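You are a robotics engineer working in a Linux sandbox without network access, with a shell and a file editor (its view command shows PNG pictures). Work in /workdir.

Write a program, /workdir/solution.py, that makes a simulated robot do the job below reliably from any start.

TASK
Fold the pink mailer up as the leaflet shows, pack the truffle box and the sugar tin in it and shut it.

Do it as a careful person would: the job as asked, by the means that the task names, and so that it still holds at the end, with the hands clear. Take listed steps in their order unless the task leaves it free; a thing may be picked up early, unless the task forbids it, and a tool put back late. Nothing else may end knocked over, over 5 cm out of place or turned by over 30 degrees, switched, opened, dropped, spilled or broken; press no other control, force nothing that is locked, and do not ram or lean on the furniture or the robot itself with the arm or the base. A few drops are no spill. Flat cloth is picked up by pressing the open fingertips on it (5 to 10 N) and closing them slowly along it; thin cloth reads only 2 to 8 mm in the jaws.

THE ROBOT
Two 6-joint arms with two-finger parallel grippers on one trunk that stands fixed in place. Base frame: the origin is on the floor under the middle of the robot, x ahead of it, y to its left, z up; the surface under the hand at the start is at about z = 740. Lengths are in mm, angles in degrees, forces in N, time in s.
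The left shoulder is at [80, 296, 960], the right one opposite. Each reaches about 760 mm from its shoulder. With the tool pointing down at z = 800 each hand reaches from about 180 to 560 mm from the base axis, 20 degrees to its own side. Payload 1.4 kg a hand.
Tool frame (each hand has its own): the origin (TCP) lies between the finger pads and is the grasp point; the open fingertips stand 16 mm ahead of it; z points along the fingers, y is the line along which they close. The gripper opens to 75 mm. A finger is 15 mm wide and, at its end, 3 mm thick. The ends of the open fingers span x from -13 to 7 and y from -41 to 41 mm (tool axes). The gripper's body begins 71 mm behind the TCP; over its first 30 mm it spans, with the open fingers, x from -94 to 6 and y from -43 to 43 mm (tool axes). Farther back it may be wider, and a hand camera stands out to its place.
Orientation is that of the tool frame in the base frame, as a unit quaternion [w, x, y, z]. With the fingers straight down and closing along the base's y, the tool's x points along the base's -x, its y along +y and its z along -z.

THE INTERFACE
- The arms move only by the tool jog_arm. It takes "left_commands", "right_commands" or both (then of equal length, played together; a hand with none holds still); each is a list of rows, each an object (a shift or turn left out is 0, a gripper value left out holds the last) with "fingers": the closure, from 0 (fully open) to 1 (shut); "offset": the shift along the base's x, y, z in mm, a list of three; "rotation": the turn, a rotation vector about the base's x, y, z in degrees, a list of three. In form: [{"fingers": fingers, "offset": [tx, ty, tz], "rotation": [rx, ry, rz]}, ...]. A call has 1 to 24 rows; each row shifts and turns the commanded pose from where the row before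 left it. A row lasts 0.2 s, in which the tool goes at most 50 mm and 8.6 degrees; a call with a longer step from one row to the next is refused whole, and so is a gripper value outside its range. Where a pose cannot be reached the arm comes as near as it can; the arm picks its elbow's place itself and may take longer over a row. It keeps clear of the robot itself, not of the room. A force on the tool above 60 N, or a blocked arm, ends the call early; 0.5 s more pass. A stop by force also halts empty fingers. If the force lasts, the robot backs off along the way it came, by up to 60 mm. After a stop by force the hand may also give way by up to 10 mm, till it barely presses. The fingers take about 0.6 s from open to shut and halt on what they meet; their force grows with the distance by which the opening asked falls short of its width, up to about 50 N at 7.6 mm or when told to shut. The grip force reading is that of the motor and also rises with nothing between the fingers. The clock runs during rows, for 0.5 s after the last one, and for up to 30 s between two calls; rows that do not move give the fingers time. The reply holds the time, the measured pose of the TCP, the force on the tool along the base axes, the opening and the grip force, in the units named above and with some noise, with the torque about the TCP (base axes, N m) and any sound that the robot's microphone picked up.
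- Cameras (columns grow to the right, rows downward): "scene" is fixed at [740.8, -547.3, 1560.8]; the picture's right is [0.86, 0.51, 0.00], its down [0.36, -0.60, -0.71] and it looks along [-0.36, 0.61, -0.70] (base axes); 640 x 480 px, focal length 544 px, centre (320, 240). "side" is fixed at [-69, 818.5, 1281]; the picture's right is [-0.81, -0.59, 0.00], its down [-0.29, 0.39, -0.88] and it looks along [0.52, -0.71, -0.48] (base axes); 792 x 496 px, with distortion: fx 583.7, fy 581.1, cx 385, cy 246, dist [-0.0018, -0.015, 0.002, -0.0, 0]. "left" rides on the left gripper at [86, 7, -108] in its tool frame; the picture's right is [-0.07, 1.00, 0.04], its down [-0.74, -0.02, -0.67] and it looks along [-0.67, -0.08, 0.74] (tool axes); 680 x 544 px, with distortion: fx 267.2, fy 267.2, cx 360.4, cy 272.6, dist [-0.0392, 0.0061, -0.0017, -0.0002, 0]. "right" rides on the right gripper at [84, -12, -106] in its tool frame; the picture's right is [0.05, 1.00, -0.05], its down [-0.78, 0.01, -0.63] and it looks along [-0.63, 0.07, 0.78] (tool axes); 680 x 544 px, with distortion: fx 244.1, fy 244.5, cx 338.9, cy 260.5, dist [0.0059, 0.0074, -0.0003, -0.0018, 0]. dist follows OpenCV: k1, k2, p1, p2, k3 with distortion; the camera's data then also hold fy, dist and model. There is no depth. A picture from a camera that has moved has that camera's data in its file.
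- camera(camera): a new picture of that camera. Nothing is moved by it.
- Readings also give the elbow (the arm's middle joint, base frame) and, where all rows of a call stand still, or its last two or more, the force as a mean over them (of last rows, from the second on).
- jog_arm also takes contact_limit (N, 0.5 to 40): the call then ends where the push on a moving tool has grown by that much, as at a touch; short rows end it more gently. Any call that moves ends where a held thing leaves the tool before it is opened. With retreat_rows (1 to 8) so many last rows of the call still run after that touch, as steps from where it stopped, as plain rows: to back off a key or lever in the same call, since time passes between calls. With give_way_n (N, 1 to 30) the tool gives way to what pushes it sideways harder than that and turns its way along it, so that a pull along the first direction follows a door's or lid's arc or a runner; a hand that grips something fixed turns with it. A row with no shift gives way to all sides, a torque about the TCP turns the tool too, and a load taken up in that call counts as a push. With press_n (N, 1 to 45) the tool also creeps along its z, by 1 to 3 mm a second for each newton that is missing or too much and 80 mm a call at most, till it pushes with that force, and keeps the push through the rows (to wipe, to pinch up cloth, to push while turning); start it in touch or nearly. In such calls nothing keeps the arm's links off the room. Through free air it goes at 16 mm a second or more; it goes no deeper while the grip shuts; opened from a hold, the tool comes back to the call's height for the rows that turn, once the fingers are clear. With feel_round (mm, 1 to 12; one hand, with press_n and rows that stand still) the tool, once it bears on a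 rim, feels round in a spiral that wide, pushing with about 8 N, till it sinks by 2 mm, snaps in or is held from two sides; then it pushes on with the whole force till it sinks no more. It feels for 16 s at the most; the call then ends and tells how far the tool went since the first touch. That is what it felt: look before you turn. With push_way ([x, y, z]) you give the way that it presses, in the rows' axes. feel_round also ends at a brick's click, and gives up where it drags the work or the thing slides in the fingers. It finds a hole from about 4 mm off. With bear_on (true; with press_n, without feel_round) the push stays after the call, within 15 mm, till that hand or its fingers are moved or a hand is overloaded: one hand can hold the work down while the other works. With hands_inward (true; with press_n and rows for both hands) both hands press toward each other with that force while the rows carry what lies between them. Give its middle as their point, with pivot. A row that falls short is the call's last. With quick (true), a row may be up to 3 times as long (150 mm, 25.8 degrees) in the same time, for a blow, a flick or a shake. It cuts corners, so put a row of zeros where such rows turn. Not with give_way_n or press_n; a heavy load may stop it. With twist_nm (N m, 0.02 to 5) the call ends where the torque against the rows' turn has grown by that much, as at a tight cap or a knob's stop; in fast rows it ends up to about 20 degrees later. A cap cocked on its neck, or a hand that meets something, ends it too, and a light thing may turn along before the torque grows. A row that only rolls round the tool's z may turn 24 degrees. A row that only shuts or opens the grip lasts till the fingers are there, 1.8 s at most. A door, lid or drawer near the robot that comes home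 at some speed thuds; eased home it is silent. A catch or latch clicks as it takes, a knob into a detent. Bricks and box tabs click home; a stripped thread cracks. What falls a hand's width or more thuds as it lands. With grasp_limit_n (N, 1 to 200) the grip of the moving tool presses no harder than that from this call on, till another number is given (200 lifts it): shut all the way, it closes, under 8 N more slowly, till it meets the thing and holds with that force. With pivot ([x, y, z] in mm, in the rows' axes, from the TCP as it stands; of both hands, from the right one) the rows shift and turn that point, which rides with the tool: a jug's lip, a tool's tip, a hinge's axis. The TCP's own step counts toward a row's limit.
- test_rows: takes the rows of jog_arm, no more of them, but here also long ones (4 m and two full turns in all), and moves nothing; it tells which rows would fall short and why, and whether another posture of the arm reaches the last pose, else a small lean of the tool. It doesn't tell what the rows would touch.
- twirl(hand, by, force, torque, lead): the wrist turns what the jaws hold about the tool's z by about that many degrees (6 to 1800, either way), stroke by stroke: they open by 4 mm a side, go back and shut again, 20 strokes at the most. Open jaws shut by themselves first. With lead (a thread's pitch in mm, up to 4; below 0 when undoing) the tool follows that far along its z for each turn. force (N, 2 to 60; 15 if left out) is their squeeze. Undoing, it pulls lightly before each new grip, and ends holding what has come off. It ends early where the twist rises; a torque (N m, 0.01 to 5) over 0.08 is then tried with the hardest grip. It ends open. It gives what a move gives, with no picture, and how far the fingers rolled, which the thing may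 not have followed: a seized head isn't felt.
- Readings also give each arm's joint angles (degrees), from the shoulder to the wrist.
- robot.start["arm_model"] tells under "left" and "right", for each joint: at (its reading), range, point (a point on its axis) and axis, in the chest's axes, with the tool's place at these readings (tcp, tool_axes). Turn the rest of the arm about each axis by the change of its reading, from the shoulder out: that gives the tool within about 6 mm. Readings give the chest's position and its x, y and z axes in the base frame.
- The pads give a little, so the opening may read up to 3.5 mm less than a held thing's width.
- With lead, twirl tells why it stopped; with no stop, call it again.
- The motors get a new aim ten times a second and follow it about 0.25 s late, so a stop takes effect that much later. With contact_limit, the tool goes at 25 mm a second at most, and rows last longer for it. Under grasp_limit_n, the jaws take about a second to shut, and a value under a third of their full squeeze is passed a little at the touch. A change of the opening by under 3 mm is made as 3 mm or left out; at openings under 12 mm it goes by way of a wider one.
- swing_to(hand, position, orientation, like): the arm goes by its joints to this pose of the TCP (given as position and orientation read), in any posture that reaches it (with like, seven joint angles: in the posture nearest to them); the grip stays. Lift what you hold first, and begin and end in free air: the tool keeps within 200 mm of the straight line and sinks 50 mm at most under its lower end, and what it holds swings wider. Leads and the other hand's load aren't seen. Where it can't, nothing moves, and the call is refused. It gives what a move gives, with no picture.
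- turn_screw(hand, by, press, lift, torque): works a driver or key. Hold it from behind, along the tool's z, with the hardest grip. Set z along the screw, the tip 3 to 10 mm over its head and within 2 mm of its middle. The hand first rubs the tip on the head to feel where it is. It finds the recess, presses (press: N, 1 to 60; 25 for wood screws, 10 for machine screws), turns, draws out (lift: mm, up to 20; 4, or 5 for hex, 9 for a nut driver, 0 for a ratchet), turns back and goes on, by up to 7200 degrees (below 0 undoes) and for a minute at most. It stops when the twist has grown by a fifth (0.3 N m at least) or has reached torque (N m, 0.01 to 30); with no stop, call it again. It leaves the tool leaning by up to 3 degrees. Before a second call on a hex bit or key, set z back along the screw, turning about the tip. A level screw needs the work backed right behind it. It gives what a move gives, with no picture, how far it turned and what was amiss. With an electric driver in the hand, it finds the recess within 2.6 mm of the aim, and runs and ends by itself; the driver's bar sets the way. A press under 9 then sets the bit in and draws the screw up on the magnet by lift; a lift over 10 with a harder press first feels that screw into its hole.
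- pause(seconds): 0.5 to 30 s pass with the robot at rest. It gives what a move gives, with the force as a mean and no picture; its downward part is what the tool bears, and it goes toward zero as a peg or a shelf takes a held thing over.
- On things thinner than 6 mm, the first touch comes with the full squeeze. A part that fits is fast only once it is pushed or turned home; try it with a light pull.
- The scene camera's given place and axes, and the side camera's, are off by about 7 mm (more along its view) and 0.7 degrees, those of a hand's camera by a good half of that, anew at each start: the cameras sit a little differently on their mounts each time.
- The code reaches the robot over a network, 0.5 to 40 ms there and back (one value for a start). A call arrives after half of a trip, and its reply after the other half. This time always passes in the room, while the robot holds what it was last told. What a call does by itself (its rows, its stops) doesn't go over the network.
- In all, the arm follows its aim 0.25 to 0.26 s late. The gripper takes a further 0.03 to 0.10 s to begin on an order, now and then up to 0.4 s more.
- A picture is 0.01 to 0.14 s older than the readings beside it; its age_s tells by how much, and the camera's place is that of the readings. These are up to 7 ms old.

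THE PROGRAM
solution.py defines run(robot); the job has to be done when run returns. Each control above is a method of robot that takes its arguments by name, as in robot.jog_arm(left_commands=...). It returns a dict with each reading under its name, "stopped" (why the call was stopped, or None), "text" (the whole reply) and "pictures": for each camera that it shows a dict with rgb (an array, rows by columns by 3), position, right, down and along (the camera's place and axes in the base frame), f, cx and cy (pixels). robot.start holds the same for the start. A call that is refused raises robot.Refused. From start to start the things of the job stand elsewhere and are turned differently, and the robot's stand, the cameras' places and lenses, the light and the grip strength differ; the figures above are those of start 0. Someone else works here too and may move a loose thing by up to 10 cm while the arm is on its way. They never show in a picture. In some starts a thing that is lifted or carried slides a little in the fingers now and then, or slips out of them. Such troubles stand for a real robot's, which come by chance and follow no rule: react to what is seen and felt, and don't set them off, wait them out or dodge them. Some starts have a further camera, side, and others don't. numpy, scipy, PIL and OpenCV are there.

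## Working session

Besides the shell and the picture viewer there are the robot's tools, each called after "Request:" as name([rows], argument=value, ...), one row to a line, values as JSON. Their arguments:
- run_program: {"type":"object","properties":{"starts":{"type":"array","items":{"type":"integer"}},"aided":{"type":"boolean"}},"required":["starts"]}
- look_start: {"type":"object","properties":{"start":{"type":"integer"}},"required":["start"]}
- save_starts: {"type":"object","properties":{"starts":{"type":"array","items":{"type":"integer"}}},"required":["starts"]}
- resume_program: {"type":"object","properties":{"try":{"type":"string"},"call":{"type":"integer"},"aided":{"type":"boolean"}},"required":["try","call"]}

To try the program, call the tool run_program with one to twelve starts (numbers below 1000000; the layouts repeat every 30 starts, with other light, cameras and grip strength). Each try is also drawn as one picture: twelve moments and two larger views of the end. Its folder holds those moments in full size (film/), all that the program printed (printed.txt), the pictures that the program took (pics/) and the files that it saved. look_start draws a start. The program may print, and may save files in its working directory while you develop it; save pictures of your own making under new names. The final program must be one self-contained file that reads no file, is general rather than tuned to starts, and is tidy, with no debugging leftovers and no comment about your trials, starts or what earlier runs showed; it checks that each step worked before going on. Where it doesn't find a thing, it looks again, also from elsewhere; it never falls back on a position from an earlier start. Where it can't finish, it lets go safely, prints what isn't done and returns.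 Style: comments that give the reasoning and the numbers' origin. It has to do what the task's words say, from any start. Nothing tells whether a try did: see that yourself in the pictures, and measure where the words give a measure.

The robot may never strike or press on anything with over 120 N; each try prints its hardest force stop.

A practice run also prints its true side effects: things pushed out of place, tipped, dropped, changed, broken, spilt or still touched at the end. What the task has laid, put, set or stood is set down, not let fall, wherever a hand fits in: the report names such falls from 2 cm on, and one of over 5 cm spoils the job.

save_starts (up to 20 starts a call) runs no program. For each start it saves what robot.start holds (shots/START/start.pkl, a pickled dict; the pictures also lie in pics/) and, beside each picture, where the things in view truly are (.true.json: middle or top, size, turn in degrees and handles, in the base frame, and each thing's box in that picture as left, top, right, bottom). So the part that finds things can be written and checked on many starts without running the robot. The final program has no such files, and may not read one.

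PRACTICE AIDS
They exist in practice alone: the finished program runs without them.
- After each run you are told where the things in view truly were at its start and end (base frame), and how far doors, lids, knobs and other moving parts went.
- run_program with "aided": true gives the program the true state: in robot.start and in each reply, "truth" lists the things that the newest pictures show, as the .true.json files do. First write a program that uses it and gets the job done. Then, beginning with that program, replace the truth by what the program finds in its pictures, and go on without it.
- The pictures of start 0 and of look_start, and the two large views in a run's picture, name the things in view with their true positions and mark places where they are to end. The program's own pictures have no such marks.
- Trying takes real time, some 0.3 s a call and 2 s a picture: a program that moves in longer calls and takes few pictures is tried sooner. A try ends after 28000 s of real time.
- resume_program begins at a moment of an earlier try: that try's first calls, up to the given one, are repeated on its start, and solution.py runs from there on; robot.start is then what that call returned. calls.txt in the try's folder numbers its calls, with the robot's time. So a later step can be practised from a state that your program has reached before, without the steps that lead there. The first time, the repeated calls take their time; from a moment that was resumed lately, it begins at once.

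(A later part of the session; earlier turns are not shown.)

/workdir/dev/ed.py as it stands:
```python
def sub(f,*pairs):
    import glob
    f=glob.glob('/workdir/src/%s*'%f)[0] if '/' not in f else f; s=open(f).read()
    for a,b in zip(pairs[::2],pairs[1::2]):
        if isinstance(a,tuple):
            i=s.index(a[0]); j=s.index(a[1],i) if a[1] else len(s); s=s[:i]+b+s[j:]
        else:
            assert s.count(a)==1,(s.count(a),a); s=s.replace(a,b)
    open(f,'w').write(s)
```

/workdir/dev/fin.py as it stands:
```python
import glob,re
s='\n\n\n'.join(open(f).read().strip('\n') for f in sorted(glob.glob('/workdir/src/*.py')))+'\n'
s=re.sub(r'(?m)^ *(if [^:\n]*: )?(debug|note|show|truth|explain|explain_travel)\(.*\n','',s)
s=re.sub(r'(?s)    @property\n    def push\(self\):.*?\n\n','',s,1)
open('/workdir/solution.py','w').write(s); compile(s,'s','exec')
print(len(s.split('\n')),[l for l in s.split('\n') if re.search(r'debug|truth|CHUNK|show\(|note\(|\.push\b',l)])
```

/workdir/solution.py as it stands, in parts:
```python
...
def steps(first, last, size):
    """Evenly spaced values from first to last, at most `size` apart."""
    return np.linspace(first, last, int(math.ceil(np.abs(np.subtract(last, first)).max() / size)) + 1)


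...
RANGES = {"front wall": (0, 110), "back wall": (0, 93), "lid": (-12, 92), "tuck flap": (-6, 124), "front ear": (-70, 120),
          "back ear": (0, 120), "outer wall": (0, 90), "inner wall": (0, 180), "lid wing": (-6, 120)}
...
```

```bash
cd /workdir/dev; cat > p.py <<'EOF'
from ed import sub
sub('j1', 'good.middle), miss)', 'good.middle))')
sub('c_', '''        score += (merit
                  / (np.clip(1 - cdist(pixels, pixels) / (3 * reach), 0, 1) * (normals @ normals.T > 0)).sum(0)).sum()
''', '''        overlap = np.clip(1 - cdist(pixels, pixels) / (3 * reach), 0, 1) * (normals @ normals.T > 0)
        score += (merit / overlap.sum(0)).sum()
''',
'''          "front ear": (-70, 120),
          "back ear": (0, 120), "outer wall": (0, 90), "inner wall": (0, 180), "lid wing": (-6, 120)}''',
'''          "front ear": (-70, 120), "back ear": (0, 120), "outer wall": (0, 90), "inner wall": (0, 180),
          "lid wing": (-6, 120)}''',
'''        angles = steps(*RANGES[name.removeprefix("left ").removeprefix("right ")], 1
                       if name in ("back wall", "lid") else 2)
''', '''        step = 1 if name in ("back wall", "lid") else 2
        angles = steps(*RANGES[name.removeprefix("left ").removeprefix("right ")], step)
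''')
EOF
python p.py; python fin.py; sed -n 1,420p ../solution.py
```

```text
2664 []
"""Fold the pink mailer, pack the truffle box and the sugar tin, and shut it.

The program keeps a model of the mailer, made of hinged panels, and fits it to new pictures before and
after every fold.  It first calibrates the arms on the flat blank and slides the blank to where both
hands reach it.  Then one hand holds while the other folds: ears and walls, the sides rolled over the
ears until their tabs click, and, once the goods are laid in, wings, tuck flap and lid.
"""
import itertools
import math
import re
from functools import partial

import cv2
import numpy as np
from scipy.ndimage import map_coordinates
from scipy.optimize import least_squares
from scipy.spatial.distance import cdist
from scipy.spatial.transform import Rotation

# ------------------------------------------------------------------------------------------------
# Geometry.  Millimetres, degrees and newtons throughout; a pose is a 4 x 4 matrix.
# ------------------------------------------------------------------------------------------------


class Trouble(Exception):
    """A step did not work out.  The text says what was seen or felt."""


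def vec(*values):
    return np.array(values, float)


EX, EY, EZ = np.eye(3)
norm = np.linalg.norm


def unit(v):
    return np.asarray(v, float) / norm(v)


def sin(angle):
    return math.sin(math.radians(angle))


def cos(angle):
    return math.cos(math.radians(angle))


def wrap(angle):
    return (angle + 180) % 360 - 180


def heading(v):
    return math.degrees(math.atan2(v[1], v[0]))


def rot_x(a):
    return vec([1, 0, 0], [0, cos(a), -sin(a)], [0, sin(a), cos(a)])


def rot_y(a):
    return vec([cos(a), 0, sin(a)], [0, 1, 0], [-sin(a), 0, cos(a)])


def rot_z(a):
    return vec([cos(a), -sin(a), 0], [sin(a), cos(a), 0], [0, 0, 1])


def rot(rotvec):
    return cv2.Rodrigues(np.radians(np.asarray(rotvec, float)))[0]


def rotvec_of(axes):
    return Rotation.from_matrix(axes).as_rotvec(degrees=True)


def pose_of(axes, origin):
    pose = np.eye(4)
    pose[:3, :3], pose[:3, 3] = axes, origin
    return pose


def inverse(pose):
    return pose_of(pose[:3, :3].T, -pose[:3, :3].T @ pose[:3, 3])


def place(pose, points):
    return np.asarray(points, float) @ pose[:3, :3].T + pose[:3, 3]


def motion(change, about):
    """The rigid motion that turns by change[3:] about a point and shifts by change[:3]."""
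    turn = rot(change[3:])
    return pose_of(turn, about - turn @ about + change[:3])


def change_between(first, second):
    return np.r_[second[:3, 3] - first[:3, 3], rotvec_of(second[:3, :3] @ first[:3, :3].T)]


def steps(first, last, size):
    """Evenly spaced values from first to last, at most `size` apart."""
    return np.linspace(first, last, int(math.ceil(np.abs(np.subtract(last, first)).max() / size)) + 1)


# ------------------------------------------------------------------------------------------------
# The arm's chain.  Link lengths and ranges are those of robot.start["arm_model"], written with one
# sign convention for both arms; the elbow is straight at 14 degrees.
# ------------------------------------------------------------------------------------------------

SIDES = {"left": -1, "right": 1}
JOINT_LOW = vec(-148, -88, 14, -88, -88, -118)
JOINT_HIGH = vec(148, 118, 175, 88, 88, 118)
UPPER_ARM, FOREARM, WRIST_LINK = 264.0, vec(245, 0, 60), 74.0
TCP_FROM_WRIST = vec(166.3, 0, -44)
TOOL_IN_FLANGE = vec([0, 0, 1], [0, 1, 0], [-1, 0, 0])


def arm_root(side):
    return vec(60, -300 * SIDES[side], 960)


def link_poses(side, q):
    """Poses of upper arm, forearm, wrist link, flange and tool."""
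    axes = rot_z(q[0])
    upper = pose_of(axes @ rot_y(q[1]), arm_root(side) + 20 * axes[:, 0])
    fore = upper @ pose_of(rot_y(q[2] - 90), UPPER_ARM * EZ)
    wrist = fore @ pose_of(rot_y(q[3]), FOREARM)
    flange = wrist @ pose_of(rot_z(q[4]) @ rot_x(q[5]), WRIST_LINK * EX)
    return upper, fore, wrist, flange, flange @ pose_of(TOOL_IN_FLANGE, TCP_FROM_WRIST)


def tool_pose(side, q):
    return link_poses(side, q)[-1]


def solve_joints(side, pose):
    """Joint angles for a tool pose, and the room left to the nearest limit (below 0: out of reach)."""
    flange = pose[:3, :3] @ TOOL_IN_FLANGE.T
    wrist = pose[:3, 3] - flange @ TCP_FROM_WRIST - arm_root(side)
    swing = heading(wrist)
    local = rot_z(-swing) @ flange
    pitch = math.atan2(-local[2, 0], local[0, 0])
    out = math.hypot(wrist[0], wrist[1]) - 20 - WRIST_LINK * math.cos(pitch)
    up = wrist[2] + WRIST_LINK * math.sin(pitch)
    fore, span = math.hypot(FOREARM[0], FOREARM[2]), math.hypot(out, up)
    bend = math.acos(max(-1, min(1, (span ** 2 - UPPER_ARM ** 2 - fore ** 2) / (2 * UPPER_ARM * fore))))
    shoulder = math.atan2(out, up) - math.atan2(fore * math.sin(bend), UPPER_ARM + fore * math.cos(bend))
    elbow = bend + math.atan2(FOREARM[2], FOREARM[0])
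    q = np.degrees([math.radians(swing), shoulder, elbow, pitch - shoulder - elbow + math.pi / 2,
                    math.asin(max(-1, min(1, local[1, 0]))), math.atan2(-local[1, 2], local[1, 1])])
    return q, min((q - JOINT_LOW).min(), (JOINT_HIGH - q).min(), (UPPER_ARM + fore - span) / 2)


def joint_effects(side, q):
    """The tool's pose, and how a small turn of each joint shifts the TCP (mm per radian) and turns it: 6 x 3 each."""
    upper, fore, wrist, flange, tool = link_poses(side, q)
    axes = vec(EZ, upper[:3, 1], upper[:3, 1], upper[:3, 1], wrist[:3, 2], flange[:3, 0])
    pivots = vec(arm_root(side), upper[:3, 3], fore[:3, 3], wrist[:3, 3], flange[:3, 3], flange[:3, 3])
    return tool, np.cross(axes, tool[:3, 3] - pivots), axes


def levers(side, q, *points):
    """Torque on each joint (N m) for 1 N along each base axis, at each of some points of the tool: 6 x 3 each."""
    tool, shifts, turns = joint_effects(side, q)
    return (shifts + np.cross(turns, vec(*points)[:, None] @ tool[:3, :3].T)) / 1000


# ------------------------------------------------------------------------------------------------
# The mailer.  Its frame lies in the middle of the base panel, half way through the card: x to the
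# right, y toward the lid.  The outline is measured from pictures of the flat blank.
# ------------------------------------------------------------------------------------------------

HALF_CARD = 1.5
WALL_Y, LID_Y, TUCK_Y, TUCK_END = 59.0, 126.2, 240.8, 301.0
EAR_X, EAR_END, WING_X, WING_END = 90.0, 146.0, 82.0, 141.0
WALL_HEIGHT, ROLLED_WALL = 68.5, 9.4
OUTER_X, TOP_X, INNER_X, INNER_END = 93.3, 160.2, 167.1, 233.0


class Panel:
    """A convex piece of the blank, in the flat blank's coordinates.  Its first side is its crease;
    `sides` marks each side as a cut edge (c), a fold (f) or of no use to the cameras (-)."""

    def __init__(self, name, parent, corners, sides, mirror=(1, 1)):
        self.name, self.parent, self.sides = name, parent, sides
        self.corners = np.c_[vec(*corners) * mirror, np.zeros(len(corners))]
        along = np.roll(self.corners, -1, 0) - self.corners
        outward = np.cross(along, EZ) / norm(along, axis=1)[:, None]
        self.outward = outward * np.sign(outward[0] @ (self.corners[0] - self.corners.mean(0)))
        self.limits = (self.outward * self.corners).sum(1)
        self.axis, self.away = np.cross(EZ, self.outward[0]), -self.outward[0]
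        self.length, self.crease_length = np.ptp(self.corners @ self.away), norm(along[0])

    def spot(self, radius, across):
        """The point of the outer face that lies `radius` from the crease, at `across` along it."""
        return self.away * (self.corners[0] @ self.away + radius) + np.abs(self.axis) * across - HALF_CARD * EZ

    def beyond(self, points):
        """How far points of the flat blank lie outside this panel's outline."""
        return (points @ self.outward.T - self.limits).max(-1)


def cut_panels():
    def strip(half_width, near, far):
        return [(-half_width, near), (half_width, near), (half_width, far), (-half_width, far)]

    def side_strip(near, far, near_half, far_half):
        return [(near, -near_half), (near, near_half), (far, far_half), (far, -far_half)]

    ear = [(EAR_X, 124), (EAR_X, 61.5), (143, 61.5), (EAR_END, 66), (EAR_END, 108), (121, 122)]
    wing = [(WING_X, 234), (WING_X, 127), (100, 133), (115, 144), (130, 160.5), (WING_END, 177.5), (WING_END, 213)]
    tuck = [(-78, TUCK_Y), (78, TUCK_Y), (78, 281), (72, 295), (56, TUCK_END),
            (-56, TUCK_END), (-72, 295), (-78, 281)]
    panels = [Panel("base", None, strip(OUTER_X, -WALL_Y, WALL_Y), "ffff"),
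              Panel("front wall", "base", strip(EAR_X, -WALL_Y, -125.5), "ffcf"),
              Panel("back wall", "base", strip(EAR_X, WALL_Y, LID_Y), "ffff"),
              Panel("lid", "back wall", strip(WING_X, LID_Y, TUCK_Y), "ffff"),
              Panel("tuck flap", "lid", tuck, "fc--c--c")]
    for side, sign in SIDES.items():
        panels += [
            Panel(f"{side} front ear", "front wall", ear, "fc-ccc", (sign, -1)),
            Panel(f"{side} back ear", "back wall", ear, "fc-ccc", (sign, 1)),
            Panel(f"{side} outer wall", "base", side_strip(OUTER_X, TOP_X, 60.4, 60.4), "fcfc", (sign, 1)),
            Panel(f"{side} wall top", f"{side} outer wall", side_strip(TOP_X, INNER_X, 58, 56), "f-f-", (sign, 1)),
            Panel(f"{side} inner wall", f"{side} wall top", side_strip(INNER_X, INNER_END, 56, 53), "fccc", (sign, 1)),
            Panel(f"{side} lid wing", "lid", wing, "fcccccc", (sign, 1))]
    return panels


PANELS = cut_panels()
PANEL = {panel.name: panel for panel in PANELS}
INDEX = {panel.name: i for i, panel in enumerate(PANELS)}
# Each panel's own plane, and those through its sides (repeated up to eight).
PLANES = np.array([[(0, 0, 1, 0), *np.resize(np.c_[panel.outward, -panel.limits], (8, 4))] for panel in PANELS])


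def hangs_on(name, crease):
    return name is not None and (name == crease or hangs_on(PANEL[name].parent, crease))


class Mailer:
    """Where the mailer is and how far each crease is folded."""

    def __init__(self, pose, angles=None):
        self.pose = pose
        self.angles = {panel.name: 0.0 for panel in PANELS[1:]} | (angles or {})
        self.frames = [pose]
        for panel in PANELS[1:]:
            fold = motion(np.r_[0, 0, 0, panel.axis * self.angles[panel.name]], panel.corners[0])
            self.frames.append(self.frames[INDEX[panel.parent]] @ fold)
        self.planes = PLANES @ np.linalg.inv(self.frames)
        self.axes, self.middle = pose[:3, :3], pose[:3, 3]

    def folded(self, angles):
        return Mailer(self.pose, self.angles | angles)

    def bend(self, name):
        """A crease's angle.  The two creases of a wall's narrow top count as one."""
        return self.angles[name] + (self.angles[PANEL[name].parent] if "inner" in name else 0)

    def bent(self, name, angle):
        top = np.interp(angle, (0, 35, 100, 180), (0, 3, 30, 90))
        return self.folded({PANEL[name].parent: top, name: angle - top} if "inner" in name else {name: angle})

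    def moved(self, pose):
        return Mailer(pose, self.angles)

    def frame(self, name):
        """Takes a point of the flat blank to where it is now on that panel."""
        return self.frames[INDEX[name]]

    def point(self, x, y, z, on="base"):
        return place(self.frame(on), (x, y, z))

    def way(self, x, y, z, on="base"):
        return self.frame(on)[:3, :3] @ vec(x, y, z)

    def angle_to(self, name, point):
        """The angle at which a flap would reach this point."""
        panel = PANEL[name]
        offset = place(inverse(self.frame(panel.parent)), point) - panel.corners[0]
        return heading((offset @ panel.away, offset[2]))

    def lying(self):
        """The panels that lie flat on the table."""
        return [panel.name for panel, frame in zip(PANELS, self.frames) if frame[2, 2] > cos(3)]

    def first_hit(self, eye, rays):
        """For rays from one point: the panel that each meets first (-1: none) and at what multiple of it."""
        nearest, which = np.full(len(rays), np.inf), np.full(len(rays), -1)
        for i, (panel, frame) in enumerate(zip(PANELS, self.frames)):
            start, way = (eye - frame[:3, 3]) @ frame[:3, :3], rays @ frame[:3, :3]
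            reach = (math.copysign(HALF_CARD, start[2]) - start[2]) / (way[:, 2] + 1e-12)
            hit = (reach > 0) & (reach < nearest) & (panel.beyond(start + way * reach[:, None]) < 0.3)
            nearest[hit], which[hit] = reach[hit], i
        return which, nearest

    def distance(self, points, skip=()):
        """Distance from each point to the card, leaving out the named panels."""
        keep = [i for i, panel in enumerate(PANELS) if panel.name not in skip]
        offsets = self.planes[keep] @ np.c_[points, np.ones(len(points))].T
        return np.hypot(offsets[:, 1:].max(1, initial=0), offsets[:, 0]).min(0, initial=1e4) - HALF_CARD


# ------------------------------------------------------------------------------------------------
# Seeing the mailer.
# ------------------------------------------------------------------------------------------------


def disc(radius):
    return cv2.getStructuringElement(cv2.MORPH_ELLIPSE, (2 * radius + 1,) * 2)


def sample(image, pixels, outside=np.nan):
    return map_coordinates(image, [pixels[..., 1], pixels[..., 0]], np.float32, order=1, cval=outside)


class View:
    """A picture with its camera.  `pose` may be off by about `doubt`, turning about `anchor`."""

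    def __init__(self, picture):
        axes = rot(rotvec_of(np.c_[picture["right"], picture["down"], picture["along"]]))
        self.pose = pose_of(axes, picture["position"])
        self.anchor, self.doubt = self.pose[:3, 3], vec(7, 7, 7, 0.7, 0.7, 0.7)
        self.focal = vec(picture["f"], picture.get("fy") or picture["f"])
        self.centre = vec(picture["cx"], picture["cy"])
        self.distortion = np.zeros(5) if picture.get("dist") is None else vec(*picture["dist"])

        # Every camera has its own colour cast.  Table, walls and floor are grey, and the least red of
        # what is bright, so they give the white balance.
        rgb = cv2.GaussianBlur(np.asarray(picture["rgb"], np.float32), (0, 0), 0.6) + 1
        bright = rgb[rgb[..., 1] > 0.6 * np.percentile(rgb[..., 1], 90)]
        ratio = bright[:, 0] / bright[:, 1]
        self.rgb = rgb / np.median(bright[ratio < np.percentile(ratio, 10) * 1.08], 0)
        red, green, blue = np.moveaxis(self.rgb, -1, 0)
        self.redness = red - green
        self.pink = np.clip(self.redness / (red + 0.2) * 10 - 0.4, 0, 1) * (blue > 0.88 * green)
        dark = ((red < 0.55) & (self.pink < 0.5)).astype(np.uint8)
        self.hidden = cv2.dilate(cv2.morphologyEx(dark, cv2.MORPH_OPEN, disc(5)), disc(3))

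    @property
    def eye(self):
        return self.pose[:3, 3]

    def pixels(self, points):
        local = (points - self.eye) @ self.pose[:3, :3]
        depth = np.maximum(local[..., 2], 0.45 * norm(local, axis=-1))
        x, y = local[..., 0] / depth, local[..., 1] / depth
        k1, k2, p1, p2, k3 = self.distortion
        r2 = x * x + y * y
        gain = 1 + r2 * (k1 + r2 * (k2 + r2 * k3))
        flat = np.stack([x * gain + 2 * p1 * x * y + p2 * (r2 + 2 * x * x),
                         y * gain + 2 * p2 * x * y + p1 * (r2 + 2 * y * y)], -1)
        return np.where((depth == local[..., 2])[..., None], self.centre + self.focal * flat, -1000)

    def rays(self, pixels):
        lens = vec([self.focal[0], 0, self.centre[0]], [0, self.focal[1], self.centre[1]], EZ)
        flat = cv2.undistortPoints(np.asarray(pixels, float).reshape(-1, 1, 2), lens, self.distortion)[:, 0]
        return np.c_[flat, np.ones(len(flat))] @ self.pose[:3, :3].T

    def on_level(self, pixels, height):
        rays = self.rays(pixels)
        return self.eye + rays * ((height - self.eye[2]) / np.minimum(rays[:, 2:], -1e-3))

    def hide(self, centres, radii):
        sizes = 1.25 * radii * self.focal[0] / np.maximum((centres - self.eye) @ self.pose[:3, 2], 40)
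        for pixel, size in zip(self.pixels(centres), sizes):
            cv2.circle(self.hidden, tuple(int(c) for c in pixel), int(size) + 2, 1, -1)

    def shows(self, points):
        return sample(self.hidden, self.pixels(points), 1) < 0.5


MAP_CELL = 4.0
MAP_CORNER = vec(0, -700)
MAP_SHAPE = (250, 350)


def map_points(height):
    """The cells of a map of the table, as points at this height."""
    cells = np.moveaxis(np.indices(MAP_SHAPE), 0, -1) * MAP_CELL + MAP_CORNER
    return np.dstack([cells, np.full(MAP_SHAPE, height)])


def search_blank(views, height, yaws=range(-180, 180, 3)):
    """Matches the flat blank's shape against the pink on the table.  Gives its pose and a score up to 1."""
    points = map_points(height)
    votes = sum(np.nan_to_num(2 * sample(v.pink, v.pixels(points)) - 1) * v.shows(points) for v in views)
    radius = int(330 / MAP_CELL)
    votes = np.pad(np.clip(votes, -1, 1).astype(np.float32), radius)
    cells = (np.indices((2 * radius + 1,) * 2) - radius) * MAP_CELL
    flat = np.dstack([*cells, 0 * cells[0]])
    inside = (np.min([panel.beyond(flat) for panel in PANELS], 0) < 1).astype(np.float32)
    shape = 2 * inside - cv2.dilate(inside, disc(7))
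    best = (-1, None)
    for yaw in yaws:
        turned = cv2.warpAffine(shape, cv2.getRotationMatrix2D((radius, radius), float(yaw), 1), shape.shape)
        _, score, _, (column, row) = cv2.minMaxLoc(cv2.matchTemplate(votes, turned, cv2.TM_CCORR))
        if score > best[0]:
            best = score, pose_of(rot_z(yaw), [*(MAP_CORNER + vec(row, column) * MAP_CELL), height])
    return best[1], best[0] / np.abs(shape).sum()


def outline_samples():
    """Points every 4 mm along the panels' sides: panel number, place, outward normal, is it a cut."""
    rows = []
    for i, panel in enumerate(PANELS):
        for kind, start, end, outward in zip(panel.sides, panel.corners, np.roll(panel.corners, -1, 0), panel.outward):
            for point in steps(start, end, 4)[1:-1] if kind != "-" else ():
                in_notch = point[1] < -120 and abs(point[0]) < 14
                at_tab = abs(point[0]) == INNER_END and 15 < abs(point[1]) < 46
                if not in_notch and not at_tab:
                    rows.append((i, point, outward, kind == "c"))
    return [np.array(column) for column in zip(*rows)]


OUTLINE = outline_samples()

/workdir/dev/fin.py:4: DeprecationWarning: 'count' is passed as positional argument
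  s=re.sub(r'(?s)    @property\n    def push\(self\):.*?\n\n','',s,1)
```

```bash
cd /workdir; sed -n 420,900p solution.py
```

```text
def expected_edges(view, mailer, only=None):
    """Where pink should end in this view: against the room, or at a cut face, which is not pink.
    Gives panel numbers, points, pixels and the outward normals in the picture."""
    number, flat, outward, is_cut = (column if only is None else column[only] for column in OUTLINE)
    frames = np.array(mailer.frames)[number]
    points = np.einsum("nij,nj->ni", frames[:, :3, :3], flat) + frames[:, :3, 3]
    outward = np.einsum("nij,nj->ni", frames[:, :3, :3], outward)
    distance = norm(view.eye - points, axis=1)
    to_eye = (view.eye - points) / distance[:, None]
    face = frames[:, :3, 2] * np.sign((frames[:, :3, 2] * to_eye).sum(1, keepdims=True))
    points = points + HALF_CARD * face
    face_seen, cut_seen = (face * to_eye).sum(1), (outward * to_eye).sum(1)
    sideways = (outward * face_seen[:, None] - face * cut_seen[:, None]) / np.hypot(face_seen, cut_seen)[:, None]
    hits, depths = mailer.first_hit(view.eye, np.r_[points - 0.7 * sideways, points + 4 * sideways] - view.eye)
    within, behind = np.split(hits, 2)
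    uncovered = (within == number) | (within >= 0) & (depths[:len(points)] > 1)
    keep = (within == number) & (face_seen > 0.1) & (behind < 0)
    keep |= (uncovered & is_cut & (2 * HALF_CARD * cut_seen * view.focal[0] / distance > 1.2)
             & (mailer.distance(points + 4 * outward) > 1))
    keep &= view.shows(points)
    points, pixels = points[keep], view.pixels(points[keep])
    along = view.pixels(points + np.cross(frames[:, :3, 2], outward)[keep]) - pixels
    normals = along[:, ::-1] * vec(1, -1) / (norm(along, axis=1)[:, None] + 1e-9)
    normals *= np.sign(((view.pixels(points + sideways[keep]) - pixels) * normals).sum(1))[:, None]
    return number[keep], points, pixels, normals


def edge_offsets(view, pixels, normals, reach):
    """How many pixels along each normal the pink really ends; nan where it does not within reach."""
    offsets = np.arange(-reach.max(initial=0) - 2, reach.max(initial=0) + 2.01, 0.25)
    line = pixels[:, None] + normals[:, None] * offsets[:, None]
    redness, offsets = sample(view.redness, line), offsets[5:-5]
    drop = np.nan_to_num(redness[:, :-10] - redness[:, 10:]) * (sample(view.hidden, line[:, 5:-5], 1) < 0.5)
    drop *= (np.abs(offsets) <= reach[:, None] + 0.5) & (drop > 0.3 * np.nan_to_num(redness[:, :-10]))
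    best = (drop * (1 - 0.3 * (offsets / np.maximum(reach[:, None], 8)) ** 2)).argmax(1)
    found = (drop[np.arange(len(best)), best] > 0.04) & (np.abs(offsets[best]) <= reach)
    return np.where(found, offsets[best], np.nan)


def carried_by(creases):
    """Which of the outline's points move with these creases."""
    return np.array([any(hangs_on(panel.name, name) for name in creases) for panel in PANELS])[OUTLINE[0]]


def fit_mailer(views, guess, shift, creases=None, only=None):
    """Refines the mailer's place on the table (off by about `shift`), the creases named with their
    uncertainties, and the views' poses, until the model's edges lie on those in the pictures.
    Gives the mailer and the share of its expected edges that were found."""
    creases = creases or {}
    first_view = 3 + len(creases)
    prior = np.r_[shift, shift, shift / 2.5, list(creases.values()), np.concatenate([v.doubt for v in views])]
    carried = np.array([[hangs_on(panel.name, name) for panel in PANELS] for name in creases])
    given = [view.pose for view in views]
    change, mailer = np.zeros(len(prior)), guess
    for trust in (2.5, 1.5, 0.9, 0.5, 0.25, 0.1, 0, 0):
        slopes, misses, reaches = [], [], []
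        for k, view in enumerate(views):
            number, points, pixels, normals = expected_edges(view, mailer, only)
            pull = np.stack([((view.pixels(points + e) - pixels) * normals).sum(1) for e in (EX, EY, EZ)], 1)
            slope = np.zeros((len(points), len(prior)))
            slope[:, :2], slope[:, 2] = pull[:, :2], np.radians(np.cross(points - mailer.middle, pull)[:, 2])
            for j, name in enumerate(creases):
                panel = PANEL[name]
                turning = np.cross(points - mailer.point(*panel.corners[0], on=name), pull)
                slope[:, 3 + j] = np.radians(turning @ mailer.way(*panel.axis, on=name)) * carried[j][number]
            slope[:, first_view + 6 * k:][:, :6] = -np.c_[pull, np.radians(np.cross(points - view.anchor, pull))]
            reaches.append(np.clip(trust * norm(slope * prior, axis=1), 2.5, 40))
            misses.append(edge_offsets(view, pixels, normals, reaches[-1]))
            slopes.append(slope)
        found = np.isfinite(np.concatenate(misses))
        slope, miss, reach = (np.concatenate(parts)[found] for parts in (slopes, misses, reaches))
        step = np.zeros(len(prior))
        for _ in range(5):
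            weight = 0.3 / (1 + ((miss - slope @ step) / (0.3 * reach)) ** 2) / (reach / 2.5)
            step = np.linalg.solve(slope.T * weight @ slope + np.diag(prior ** -2.0),
                                   slope.T @ (weight * miss) - change / prior ** 2)
        change += step
        mailer = Mailer(motion(vec(*change[:2], 0, 0, 0, change[2]), guess.middle) @ guess.pose,
                        guess.angles | {name: guess.angles[name] + change[3 + j] for j, name in enumerate(creases)})
        for k, view in enumerate(views):
            view.pose = motion(change[first_view + 6 * k:][:6], view.anchor) @ given[k]
    return mailer, (np.abs(miss) < 1.5).sum() / (len(found) + 5)


def agreement(views, mailer, only):
    """The number of the model's edge points that the pictures show within 2 mm, less that of the others.
    Points that fall on the same piece of an edge count as one."""
    score = 0
    for view in views:
        _, points, pixels, normals = expected_edges(view, mailer, only)
        reach = np.maximum(2 * view.focal[0] / norm(points - view.eye, axis=1), 1.5)
        merit = np.nan_to_num(1 - 0.5 * (edge_offsets(view, pixels, normals, reach) / reach) ** 2, nan=-1)
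        overlap = np.clip(1 - cdist(pixels, pixels) / (3 * reach), 0, 1) * (normals @ normals.T > 0)
        score += (merit / overlap.sum(0)).sum()
    return score


def colour_votes(view, mailer):
    """Rays some 6 mm apart through the room round the mailer: +1 for one that sees pink, -1 for any other."""
    spacing = max(2, round(6 * view.focal[0] / norm(mailer.middle - view.eye)))
    rows, columns = (spacing * index for index in np.nonzero(view.hidden[::spacing, ::spacing] == 0))
    rays = view.rays(np.c_[columns, rows])
    near = norm(np.cross(mailer.point(0, 20, 50) - view.eye, rays), axis=1) < 240 * norm(rays, axis=1)
    return rays[near], 2 * view.pink[rows, columns][near] - 1


RANGES = {"front wall": (0, 110), "back wall": (0, 93), "lid": (-12, 92), "tuck flap": (-6, 124),
          "front ear": (-70, 120), "back ear": (0, 120), "outer wall": (0, 90), "inner wall": (0, 180),
          "lid wing": (-6, 120)}


def measure(views, guess, shift, creases):
    """Like fit_mailer, for creases that may stand anywhere in their ranges.  Parents must come first.
    The lid's edges can be mistaken for the tray's, so for it and its flaps the pink area counts too."""
    mailer = fit_mailer(views, guess, shift, only=~carried_by(creases))[0]
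    colours = [(view.eye, *colour_votes(view, mailer)) for view in views]

    def merit(name, only, state):
        score = agreement(views, state, only) - 0.08 * abs(state.bend(name) - guess.bend(name))
        for eye, rays, votes in colours if hangs_on(name, "lid") else ():
            score += 0.1 * votes[state.first_hit(eye, rays)[0] >= 0].sum()
        return score

    for k, name in enumerate(creases):
        step = 1 if name in ("back wall", "lid") else 2
        angles = steps(*RANGES[name.removeprefix("left ").removeprefix("right ")], step)
        mailer = max((mailer.bent(name, angle) for angle in angles),
                     key=partial(merit, name, ~carried_by(creases[k + 1:])))
    return fit_mailer(views, mailer, 2, dict.fromkeys(creases, 2))


def lid_by_print(views, mailer):
    """A lid that is nearly shut hardly changes the outline.  This is the angle at which the print on it looks
    most alike in two views, after that likeness (up to 1)."""
    flat = np.stack(np.broadcast_arrays(*np.ogrid[-75:75, LID_Y + 8:TUCK_Y - 8], -HALF_CARD), -1)

    def likeness(angle):
        points = place(mailer.folded({"lid": angle}).frame("lid"), flat)
        shades = [sample(view.rgb[..., 1], view.pixels(points), 0) for view in views]
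        prints = [(shade - cv2.blur(shade, (15, 15))) * view.shows(points) for view, shade in zip(views, shades)]
        return np.dot(*(unit(detail.ravel() + 1e-9) for detail in prints))

    return max((likeness(angle), angle) for angle in steps(66, 94, 0.5))


def search_mailer(views, guess):
    """Where the mailer, folded as it is, has pink inside its outline and none round it."""
    shifts = vec(*itertools.product(range(-128, 129, 8), range(-128, 129, 8), [0]))
    best = (-np.inf, guess)
    for turn in range(-48, 49, 4):
        turned, votes = guess.moved(motion(vec(0, 0, 0, 0, 0, turn), guess.middle) @ guess.pose), 0
        rim = np.vstack([place(turned.frames[i], point) for i, point in zip(OUTLINE[0][::6], OUTLINE[1][::6])])
        probes = (rim[:, None] + 12 * vec(EX, -EX, EY, -EY)).reshape(-1, 3)
        for view in views:
            inside = turned.first_hit(view.eye, probes - view.eye)[0] >= 0
            pink = sample((2 * view.pink - 1) * (view.hidden == 0), view.pixels(probes + shifts[:, None]), 0)
            votes = votes + pink @ np.where(inside, 1, -3)
        if votes.max() > best[0]:
            best = votes.max(), turned.moved(pose_of(np.eye(3), shifts[votes.argmax()]) @ turned.pose)
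    return best[1]


# ------------------------------------------------------------------------------------------------
# Calibration.  The joints read some degrees off and the cameras sit some millimetres off, anew at
# each start.  The flat blank is a known pattern, so pictures of it from several postures give both.
# ------------------------------------------------------------------------------------------------

HAND_WEIGHT, HAND_CENTRE = 10.0, vec(-35, 0, -110)
TIP_CORNER = vec(6.5, 1.7, 15.7)  # The fingertip's corner that the camera sees; y from the finger's inner face.
STRAIGHT_AHEAD = vec((0, 25, 125, 30, 0, 0), (0, 45, 90, 45, 0, 0), (0, 10, 100, 70, 0, 0))


class Calibration:
    """Joint offsets, the links' give (degrees per N m), the camera's mounting error and the robot's own alignment."""

    USUAL = np.r_[np.zeros(6), 0.05, 0.07, 0.1, 0.45, 0.83, 0.8, np.zeros(10), -0.8, 0]
    SPREAD = np.r_[1, 1, 1, 3, 3, 3, 0.02, 0.03, 0.03, 0.1, 0.1, 0.2, 3, 3, 3, 0.4, 0.4, 0.4, 20, 6, 6, 0.3, 0.8, 1.2]

    def __init__(self, side, values=USUAL):
        self.side, self.values = side, values
        self.offsets, self.give = values[:6], values[6:12]

    def bending(self, q, force, at):
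        """What offsets and give add to the joints, while the tool point `at` pushes with this force."""
        of_weight, of_force = levers(self.side, q, HAND_CENTRE, at)
        return self.offsets - self.give * (of_weight[:, 2] * HAND_WEIGHT + of_force @ force)

    def aligning(self, q):
        """What the joints add to shift and turn all poses alike.  Pictures from a stretched arm show that
        this never exceeds 8.6 degrees in any joint."""
        tool, shifts, turns = joint_effects(self.side, q)
        turn = np.radians(self.values[21:])
        shift = self.values[18:21] + np.cross(turn, tool[:3, 3] - arm_root(self.side))
        change = np.degrees(np.linalg.solve(np.c_[shifts, turns].T, np.r_[shift, turn]))
        return change / max(1, np.abs(change).max() / 8.6)

    def true_pose(self, read, force=(0, 0, 0), at=(0, 0, 0)):
        q = read + self.bending(read, force, at)
        return tool_pose(self.side, q + self.aligning(q))

    def reading(self, true, force, at):
        """What the joints read when they truly stand at these angles."""
        q = true - self.aligning(true - self.aligning(true))
        return q - self.bending(q - self.offsets, force, at)

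    def mount(self, nominal):
        return motion(self.values[12:18], nominal[:3, 3]) @ nominal


def tip_corners(gap):
    return vec(TIP_CORNER + gap / 2 * EY, (TIP_CORNER + gap / 2 * EY) * vec(1, -1, 1))


def fingertip_directions(views):
    """Where the two fingertips are seen, in camera axes.  They are what stays dark in all of a hand's pictures."""
    view, zoom, half = views[0], 4, 32
    brightness = np.percentile([v.rgb[..., 0] for v in views], 75, axis=0).astype(np.float32)
    tool = view.pose @ inverse(view.mount)
    found = []
    for corner in tip_corners(view.gap):
        tip, shaft = view.pixels(place(tool, [corner, corner + vec(-5, 2 * np.sign(corner[1]), -15)]))
        patch = cv2.resize(cv2.getRectSubPix(brightness, (2 * half + 1,) * 2, tuple(tip)), None, fx=zoom, fy=zoom)
        labels = cv2.connectedComponents((patch < np.percentile(patch, [2, 70]).mean()).astype(np.uint8))[1]
        finger = np.argwhere(labels == np.bincount(labels[labels > 0]).argmax())[:, ::-1]
        reach = finger @ unit(tip - shaft)
        found.append(tip + (finger[reach > reach.max() - 2].mean(0) + 0.5) / zoom - 0.5 - half)
    return (view.rays(found) @ view.pose[:3, :3])[:, :2]


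def calibrate(views, touches, blank):
    """From hand views fitted to the blank at the pose `blank`: both arms' calibrations, the blank's true
    pose and the median miss at the tool."""
    by_side = {side: [view for view in views if view.side == side] for side in SIDES}
    tips = {side: fingertip_directions(own) for side, own in by_side.items() if len(own) > 3}

    def unpack(x):
        arms = {side: Calibration(side, values) for side, values in zip(SIDES, np.split(x[4:], 2))}
        return arms, motion(vec(*x[:3], 0, 0, x[3]), blank[:3, 3]) @ blank

    def misses(arms, true_blank):
        return np.array([change_between(
            arms[v.side].true_pose(v.joints),
            true_blank @ inverse(blank) @ v.pose @ inverse(arms[v.side].mount(v.mount))) for v in views])

    def residuals(x):
        arms, true_blank = unpack(x)
        # What no model explains is the joints' play: about 1 mm and 0.3 degrees at the tool.
        parts = [(misses(arms, true_blank) / vec(1, 1, 1, 0.3, 0.3, 0.3)).ravel()]
        for side, arm in arms.items():
            parts.append((arm.values - arm.USUAL) / arm.SPREAD)
            # Pointing down straight ahead of its shoulder, a hand's place is read right to about a millimetre.
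            parts += [change_between(tool_pose(side, q), arm.true_pose(q))[:3] / 1.5 for q in STRAIGHT_AHEAD]
            if side in tips:
                view = by_side[side][0]
                seen = place(inverse(arm.mount(view.mount)), tip_corners(view.gap))
                parts.append((seen[:, :2] / seen[:, 2:] - tips[side]).ravel() * view.focal[0])
        for view in touches:
            tool = inverse(blank) @ view.pose @ inverse(arms[view.side].mount(view.mount))
            parts.append((place(tool, TIP_CORNER * vec(1, 0, 1))[2:] - HALF_CARD) / 0.25)
        return np.concatenate(parts)

    arms, true_blank = unpack(least_squares(residuals, np.r_[np.zeros(4), Calibration.USUAL, Calibration.USUAL],
                                            loss="soft_l1", f_scale=2, x_scale="jac", max_nfev=50).x)
    return arms, true_blank, np.median(norm(misses(arms, true_blank)[:, :3], axis=1))


# ------------------------------------------------------------------------------------------------
# Moving.  The joints are springs, so a push is made by commanding each joint beyond its place by
# torque / stiffness, and it is felt from how far the joints stay behind their command.
# ------------------------------------------------------------------------------------------------

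STIFFNESS = np.radians([80, 80, 80, 10, 10, 10])  # N m per degree, from pressing on the table
FRICTION_LAG = vec(0.16, 0.32, 0.26, 0.3, 0.24, 0.2)  # degrees by which a moving joint trails
OPEN = 75.0
JAW_STEP = 3.1  # the jaws make no smaller steps
TIP = vec(2, 0, 16)  # the middle of the fingers' ends
PAD = vec(1, 0, 8)  # where shut jaws bear on card
PALM = vec(6, 0, -64)  # the edge of the gripper's body between the fingers


class Aim:
    """A waypoint: the tool point `at` lies at `point` and pushes with `force`; the jaws are `gap` apart."""

    def __init__(self, point, axes, gap, at=TIP, force=(0, 0, 0)):
        self.point, self.axes, self.gap = vec(*point), axes, gap
        self.at, self.force = vec(*at), vec(*force)
        self.pose = pose_of(axes, self.point - axes @ self.at)
        self.shapes = {}

    def but(self, shift=0, **changes):
        given = dict(point=self.point + shift, axes=self.axes, gap=self.gap, at=self.at, force=self.force)
        return Aim(**given | changes)

    def slack(self, shift=0):
        return self.but(shift, force=(0, 0, 0))

    def carried(self, change):
        turn = change[:3, :3]
        return self.but(point=place(change, self.point), axes=turn @ self.axes, force=turn @ self.force)

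    def toward(self, other, share):
        def mix(first, second):
            return first + (second - first) * share

        gap = mix(self.gap, other.gap)
        return Aim(mix(place(self.pose, other.at), other.point),
                   rot(rotvec_of(other.axes @ self.axes.T) * share) @ self.axes,
                   gap if abs(gap - other.gap) > JAW_STEP else other.gap, other.at, mix(self.force, other.force))


def tool_axes(camera_heading, lean=(0, 0)):
    """Fingers down, the camera toward a heading, then the wrist leant by so many degrees along x and y."""
    return rot((-lean[1], lean[0], 0)) @ rot_z(camera_heading) @ np.diag([1.0, -1, -1])


def balls(*stations):
    """A row of touching balls through stations (x, y, z, radius)."""
    return np.vstack([steps(vec(*a), vec(*b), max(4, 0.4 * (a[3] + b[3]))) for a, b in zip(stations, stations[1:])])


# The robot's shape as balls, from the given sizes and from pictures.  A finger is a three-cornered
# plate: its edge on the camera's side runs along z, the other at 45 degrees.
FINGER_BALLS = np.vstack([balls((5.7, 1.3, 14.7, 1.3), (-4, 11, -48, 11)),
                          balls((-1.5, 1.3, 14.7, 1.3), (-30, 6, -22, 6), (-52, 9, -43, 10), (-82, 12, -58, 15))])
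HAND_BALLS = np.vstack([*(balls((-82, y, -68, 13), (-6, y, -68, 13)) for y in (-30, 0, 30)),
                        balls((-44, 0, -166, 29), (-44, 0, -100, 29)), balls((-10, 0, -120, 9), (75, 0, -120, 9)),
                        [(90, 0, -116, 24)]])
LINK_BALLS = [balls((0, 0, 130, 33), (0, 0, 264, 38)),
              balls((0, 0, 0, 48), (60, 0, 60, 48), (110, 0, 60, 30), (245, 0, 60, 30)),
              vec((0, 0, 0, 36), (74, 0, 50, 32), (74, 0, 70, 32))]
FINGERS = 2 * len(FINGER_BALLS)
GRIPPER = FINGERS + len(HAND_BALLS)
RADII = np.vstack([FINGER_BALLS, FINGER_BALLS, HAND_BALLS, *LINK_BALLS])[:, 3]


def arm_balls(side, q, gap):
    """The balls' centres: first the fingers, then the rest of the hand, then the links."""
    *links, _, tool = link_poses(side, q)
    finger = FINGER_BALLS + vec(0, gap / 2, 0, 0)
    parts = [(tool, np.vstack([finger, finger * vec(1, -1, 1, 1), HAND_BALLS])), *zip(links, LINK_BALLS)]
    return np.vstack([place(pose, part[:, :3]) for pose, part in parts])


class Arm:
    """One arm: what it was told, what it reads, and where it truly is."""

    def __init__(self, side, reply):
        self.side, self.sign = side, SIDES[side]
        self.calibration = Calibration(side)
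        self.correction = np.eye(4)
        self.way_out, self.load, self.taken_at = [], None, None
        self.lag, self.trim = np.zeros(6), np.zeros(6)
        self.read(reply)
        self.told_gap = self.gap
        self.start_afresh()

    def read(self, reply):
        w, x, y, z = reply[f"{self.side}_orientation"]
        self.reading = pose_of(Rotation.from_quat([x, y, z, w]).as_matrix(), reply[f"{self.side}_position"])
        self.joints = solve_joints(self.side, self.reading)[0]
        self.gap = reply[f"{self.side}_width"]

    def start_afresh(self):
        self.told, self.wanted, self.lag = self.reading, self.joints, np.zeros(6)
        self.aim_here()

    def aim_here(self):
        pose = self.correction @ self.calibration.true_pose(self.wanted)
        self.aim = Aim(place(pose, TIP), pose[:3, :3], self.told_gap)

    @property
    def pose(self):
        return self.correction @ self.calibration.true_pose(self.joints, self.aim.force, self.aim.at)

    @property
    def point(self):
        return place(self.pose, self.aim.at)

    @property
    def lack(self):
        """The force with which the joints' springs pull the tool toward its aim, beyond the one that was planned."""
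        slopes = levers(self.side, self.joints, self.aim.at)[0]
        return np.linalg.solve(1000 * np.radians(slopes.T / STIFFNESS @ slopes), self.aim.point - self.point)

    def joints_for(self, aim):
        """What the joints should read at an aim, what to add for its force, and the room to the limits."""
        q, room = solve_joints(self.side, inverse(self.correction) @ aim.pose)
        wanted = self.calibration.reading(np.maximum(q, JOINT_LOW), aim.force, aim.at)
        spring = levers(self.side, q, aim.at)[0] @ aim.force / STIFFNESS
        return wanted, spring, min(room, (wanted + spring - JOINT_LOW).min(), (JOINT_HIGH - wanted - spring).min())

    def shape_at(self, aim):
        """The arm's balls where they are and where they are commanded to be, and its room to its own limits.
        The robot keeps itself clear by the commanded posture, keeps its hands 160 mm ahead of its middle,
        and takes an arm for blocked whose joint stays some 20 degrees behind."""
        if self.side not in aim.shapes:
            wanted, spring, joint_room = self.joints_for(aim)
            q = solve_joints(self.side, inverse(self.correction) @ aim.pose)[0]
            told = arm_balls(self.side, wanted + spring, aim.gap)
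            room = min(2 * joint_room, 4 * (17 - np.abs(spring).max()),
                       (told[:, 0] - RADII)[np.r_[:GRIPPER, -3:0]].min() - 160)
            aim.shapes[self.side] = (place(self.correction, arm_balls(self.side, q, aim.gap)), told,
                                     room if joint_room > -1 else joint_room - 50)
        return aim.shapes[self.side]

    def row_to(self, aim):
        wanted, spring, _ = self.joints_for(aim)
        self.lag = np.clip(self.lag + 2 * (wanted - self.wanted), -FRICTION_LAG, FRICTION_LAG)
        change = change_between(self.told, tool_pose(self.side, wanted + spring + self.lag + self.trim))
        change /= max(1, norm(change[:3]) / 49, norm(change[3:]) / 8.5)
        self.told = pose_of(rot(change[3:]) @ self.told[:3, :3], self.told[:3, 3] + change[:3])
        self.aim, self.wanted = aim, wanted
        gap = 0 if self.load else aim.gap
        if abs(gap - self.told_gap) > JAW_STEP or gap == 0:
            self.told_gap = gap
        return {"offset": change[:3].tolist(), "rotation": change[3:].tolist(),
                "fingers": float(np.clip(1 - self.told_gap / OPEN, 0, 1))}


class Rig:
    """Both arms and the cameras, with what is known of the things that they must keep clear of."""

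    def __init__(self, robot):
        self.robot = robot
        self.left, self.right = self.arms = [Arm(side, robot.start) for side in SIDES]
        self.fixed_cameras = [name for name in ("scene", "side") if name in robot.start["pictures"]]
        self.fixed_poses = {}
        self.mailer, self.surroundings = None, None
        self.goods, self.packed, self.dropped = {}, {}, {}  # on the table, in the mailer, and yet to be found again
        self.clicks, self.latched, self.attempt = 0, [], 0

    @property
    def table(self):
        return self.mailer.middle[2] - HALF_CARD

    def other(self, arm):
        return self.left if arm is self.right else self.right

    def take(self, reply):
        for arm in self.arms:
            arm.read(reply)
        self.clicks += reply["text"].count("click")

    def follow(self, paths, speed=30, rest=0, **options):
        """Runs arms through their lists of aims side by side, at `speed` millimetres a row."""
        rows = [{arm: arm.aim for arm in paths}]
        for i in range(max(len(path) for path in paths.values())):
            legs = {arm: (rows[-1][arm], path[min(i, len(path) - 1)]) for arm, path in paths.items()}
            # A newton of push is some 4 mm of command.
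            count = math.ceil(max(max(norm(end.point - place(start.pose, end.at)) / speed, 0.5,
                                      norm(end.force - start.force) * 4 / max(speed, 10),
                                      norm(rotvec_of(end.axes @ start.axes.T)) / min(7.5, speed))
                                  for start, end in legs.values()) - 1e-6)
            rows += [{arm: start.toward(end, (k + 1) / count) for arm, (start, end) in legs.items()}
                     for k in range(count)]
        rows = rows[1:] + rows[-1:] * rest
        for first in range(0, len(rows), 24):
            reply = self.robot.jog_arm(**options, **{
                f"{arm.side}_commands": [arm.row_to(row[arm]) for row in rows[first:first + 24]] for arm in paths})
            self.take(reply)
            stopped = reply["stopped"] or ("out of reach" if "short" in reply["text"] else "")
            if stopped:
                holding = {arm: [arm.aim] for arm in self.arms if arm.aim.force.any()}
                for arm in self.arms:
                    arm.start_afresh()
                if "left the tool" not in stopped or any(arm.load for arm in self.arms):
                    raise Trouble(f"a move ended early: {stopped}")
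                # Card that gives way between the jaws also counts as a thing lost.
                done = first + int(re.search(r"row (\d+)", stopped)[1]) - 1
                return self.follow(holding | {arm: [row[arm] for row in rows[done:]] for arm in paths}, speed,
                                   **options)

    def move(self, arm, *aims, **options):
        self.follow({arm: aims}, **options)

    def room(self, arm, aim, beside=None, mailer=None, touching=()):
        """An arm's least spare room (about millimetres) at an aim, with the other arm at the aim `beside`.
        The fingers may touch the table, card that lies on it and the panels and goods named."""
        mailer = mailer or self.mailer
        centres, told, own_room = arm.shape_at(aim)
```

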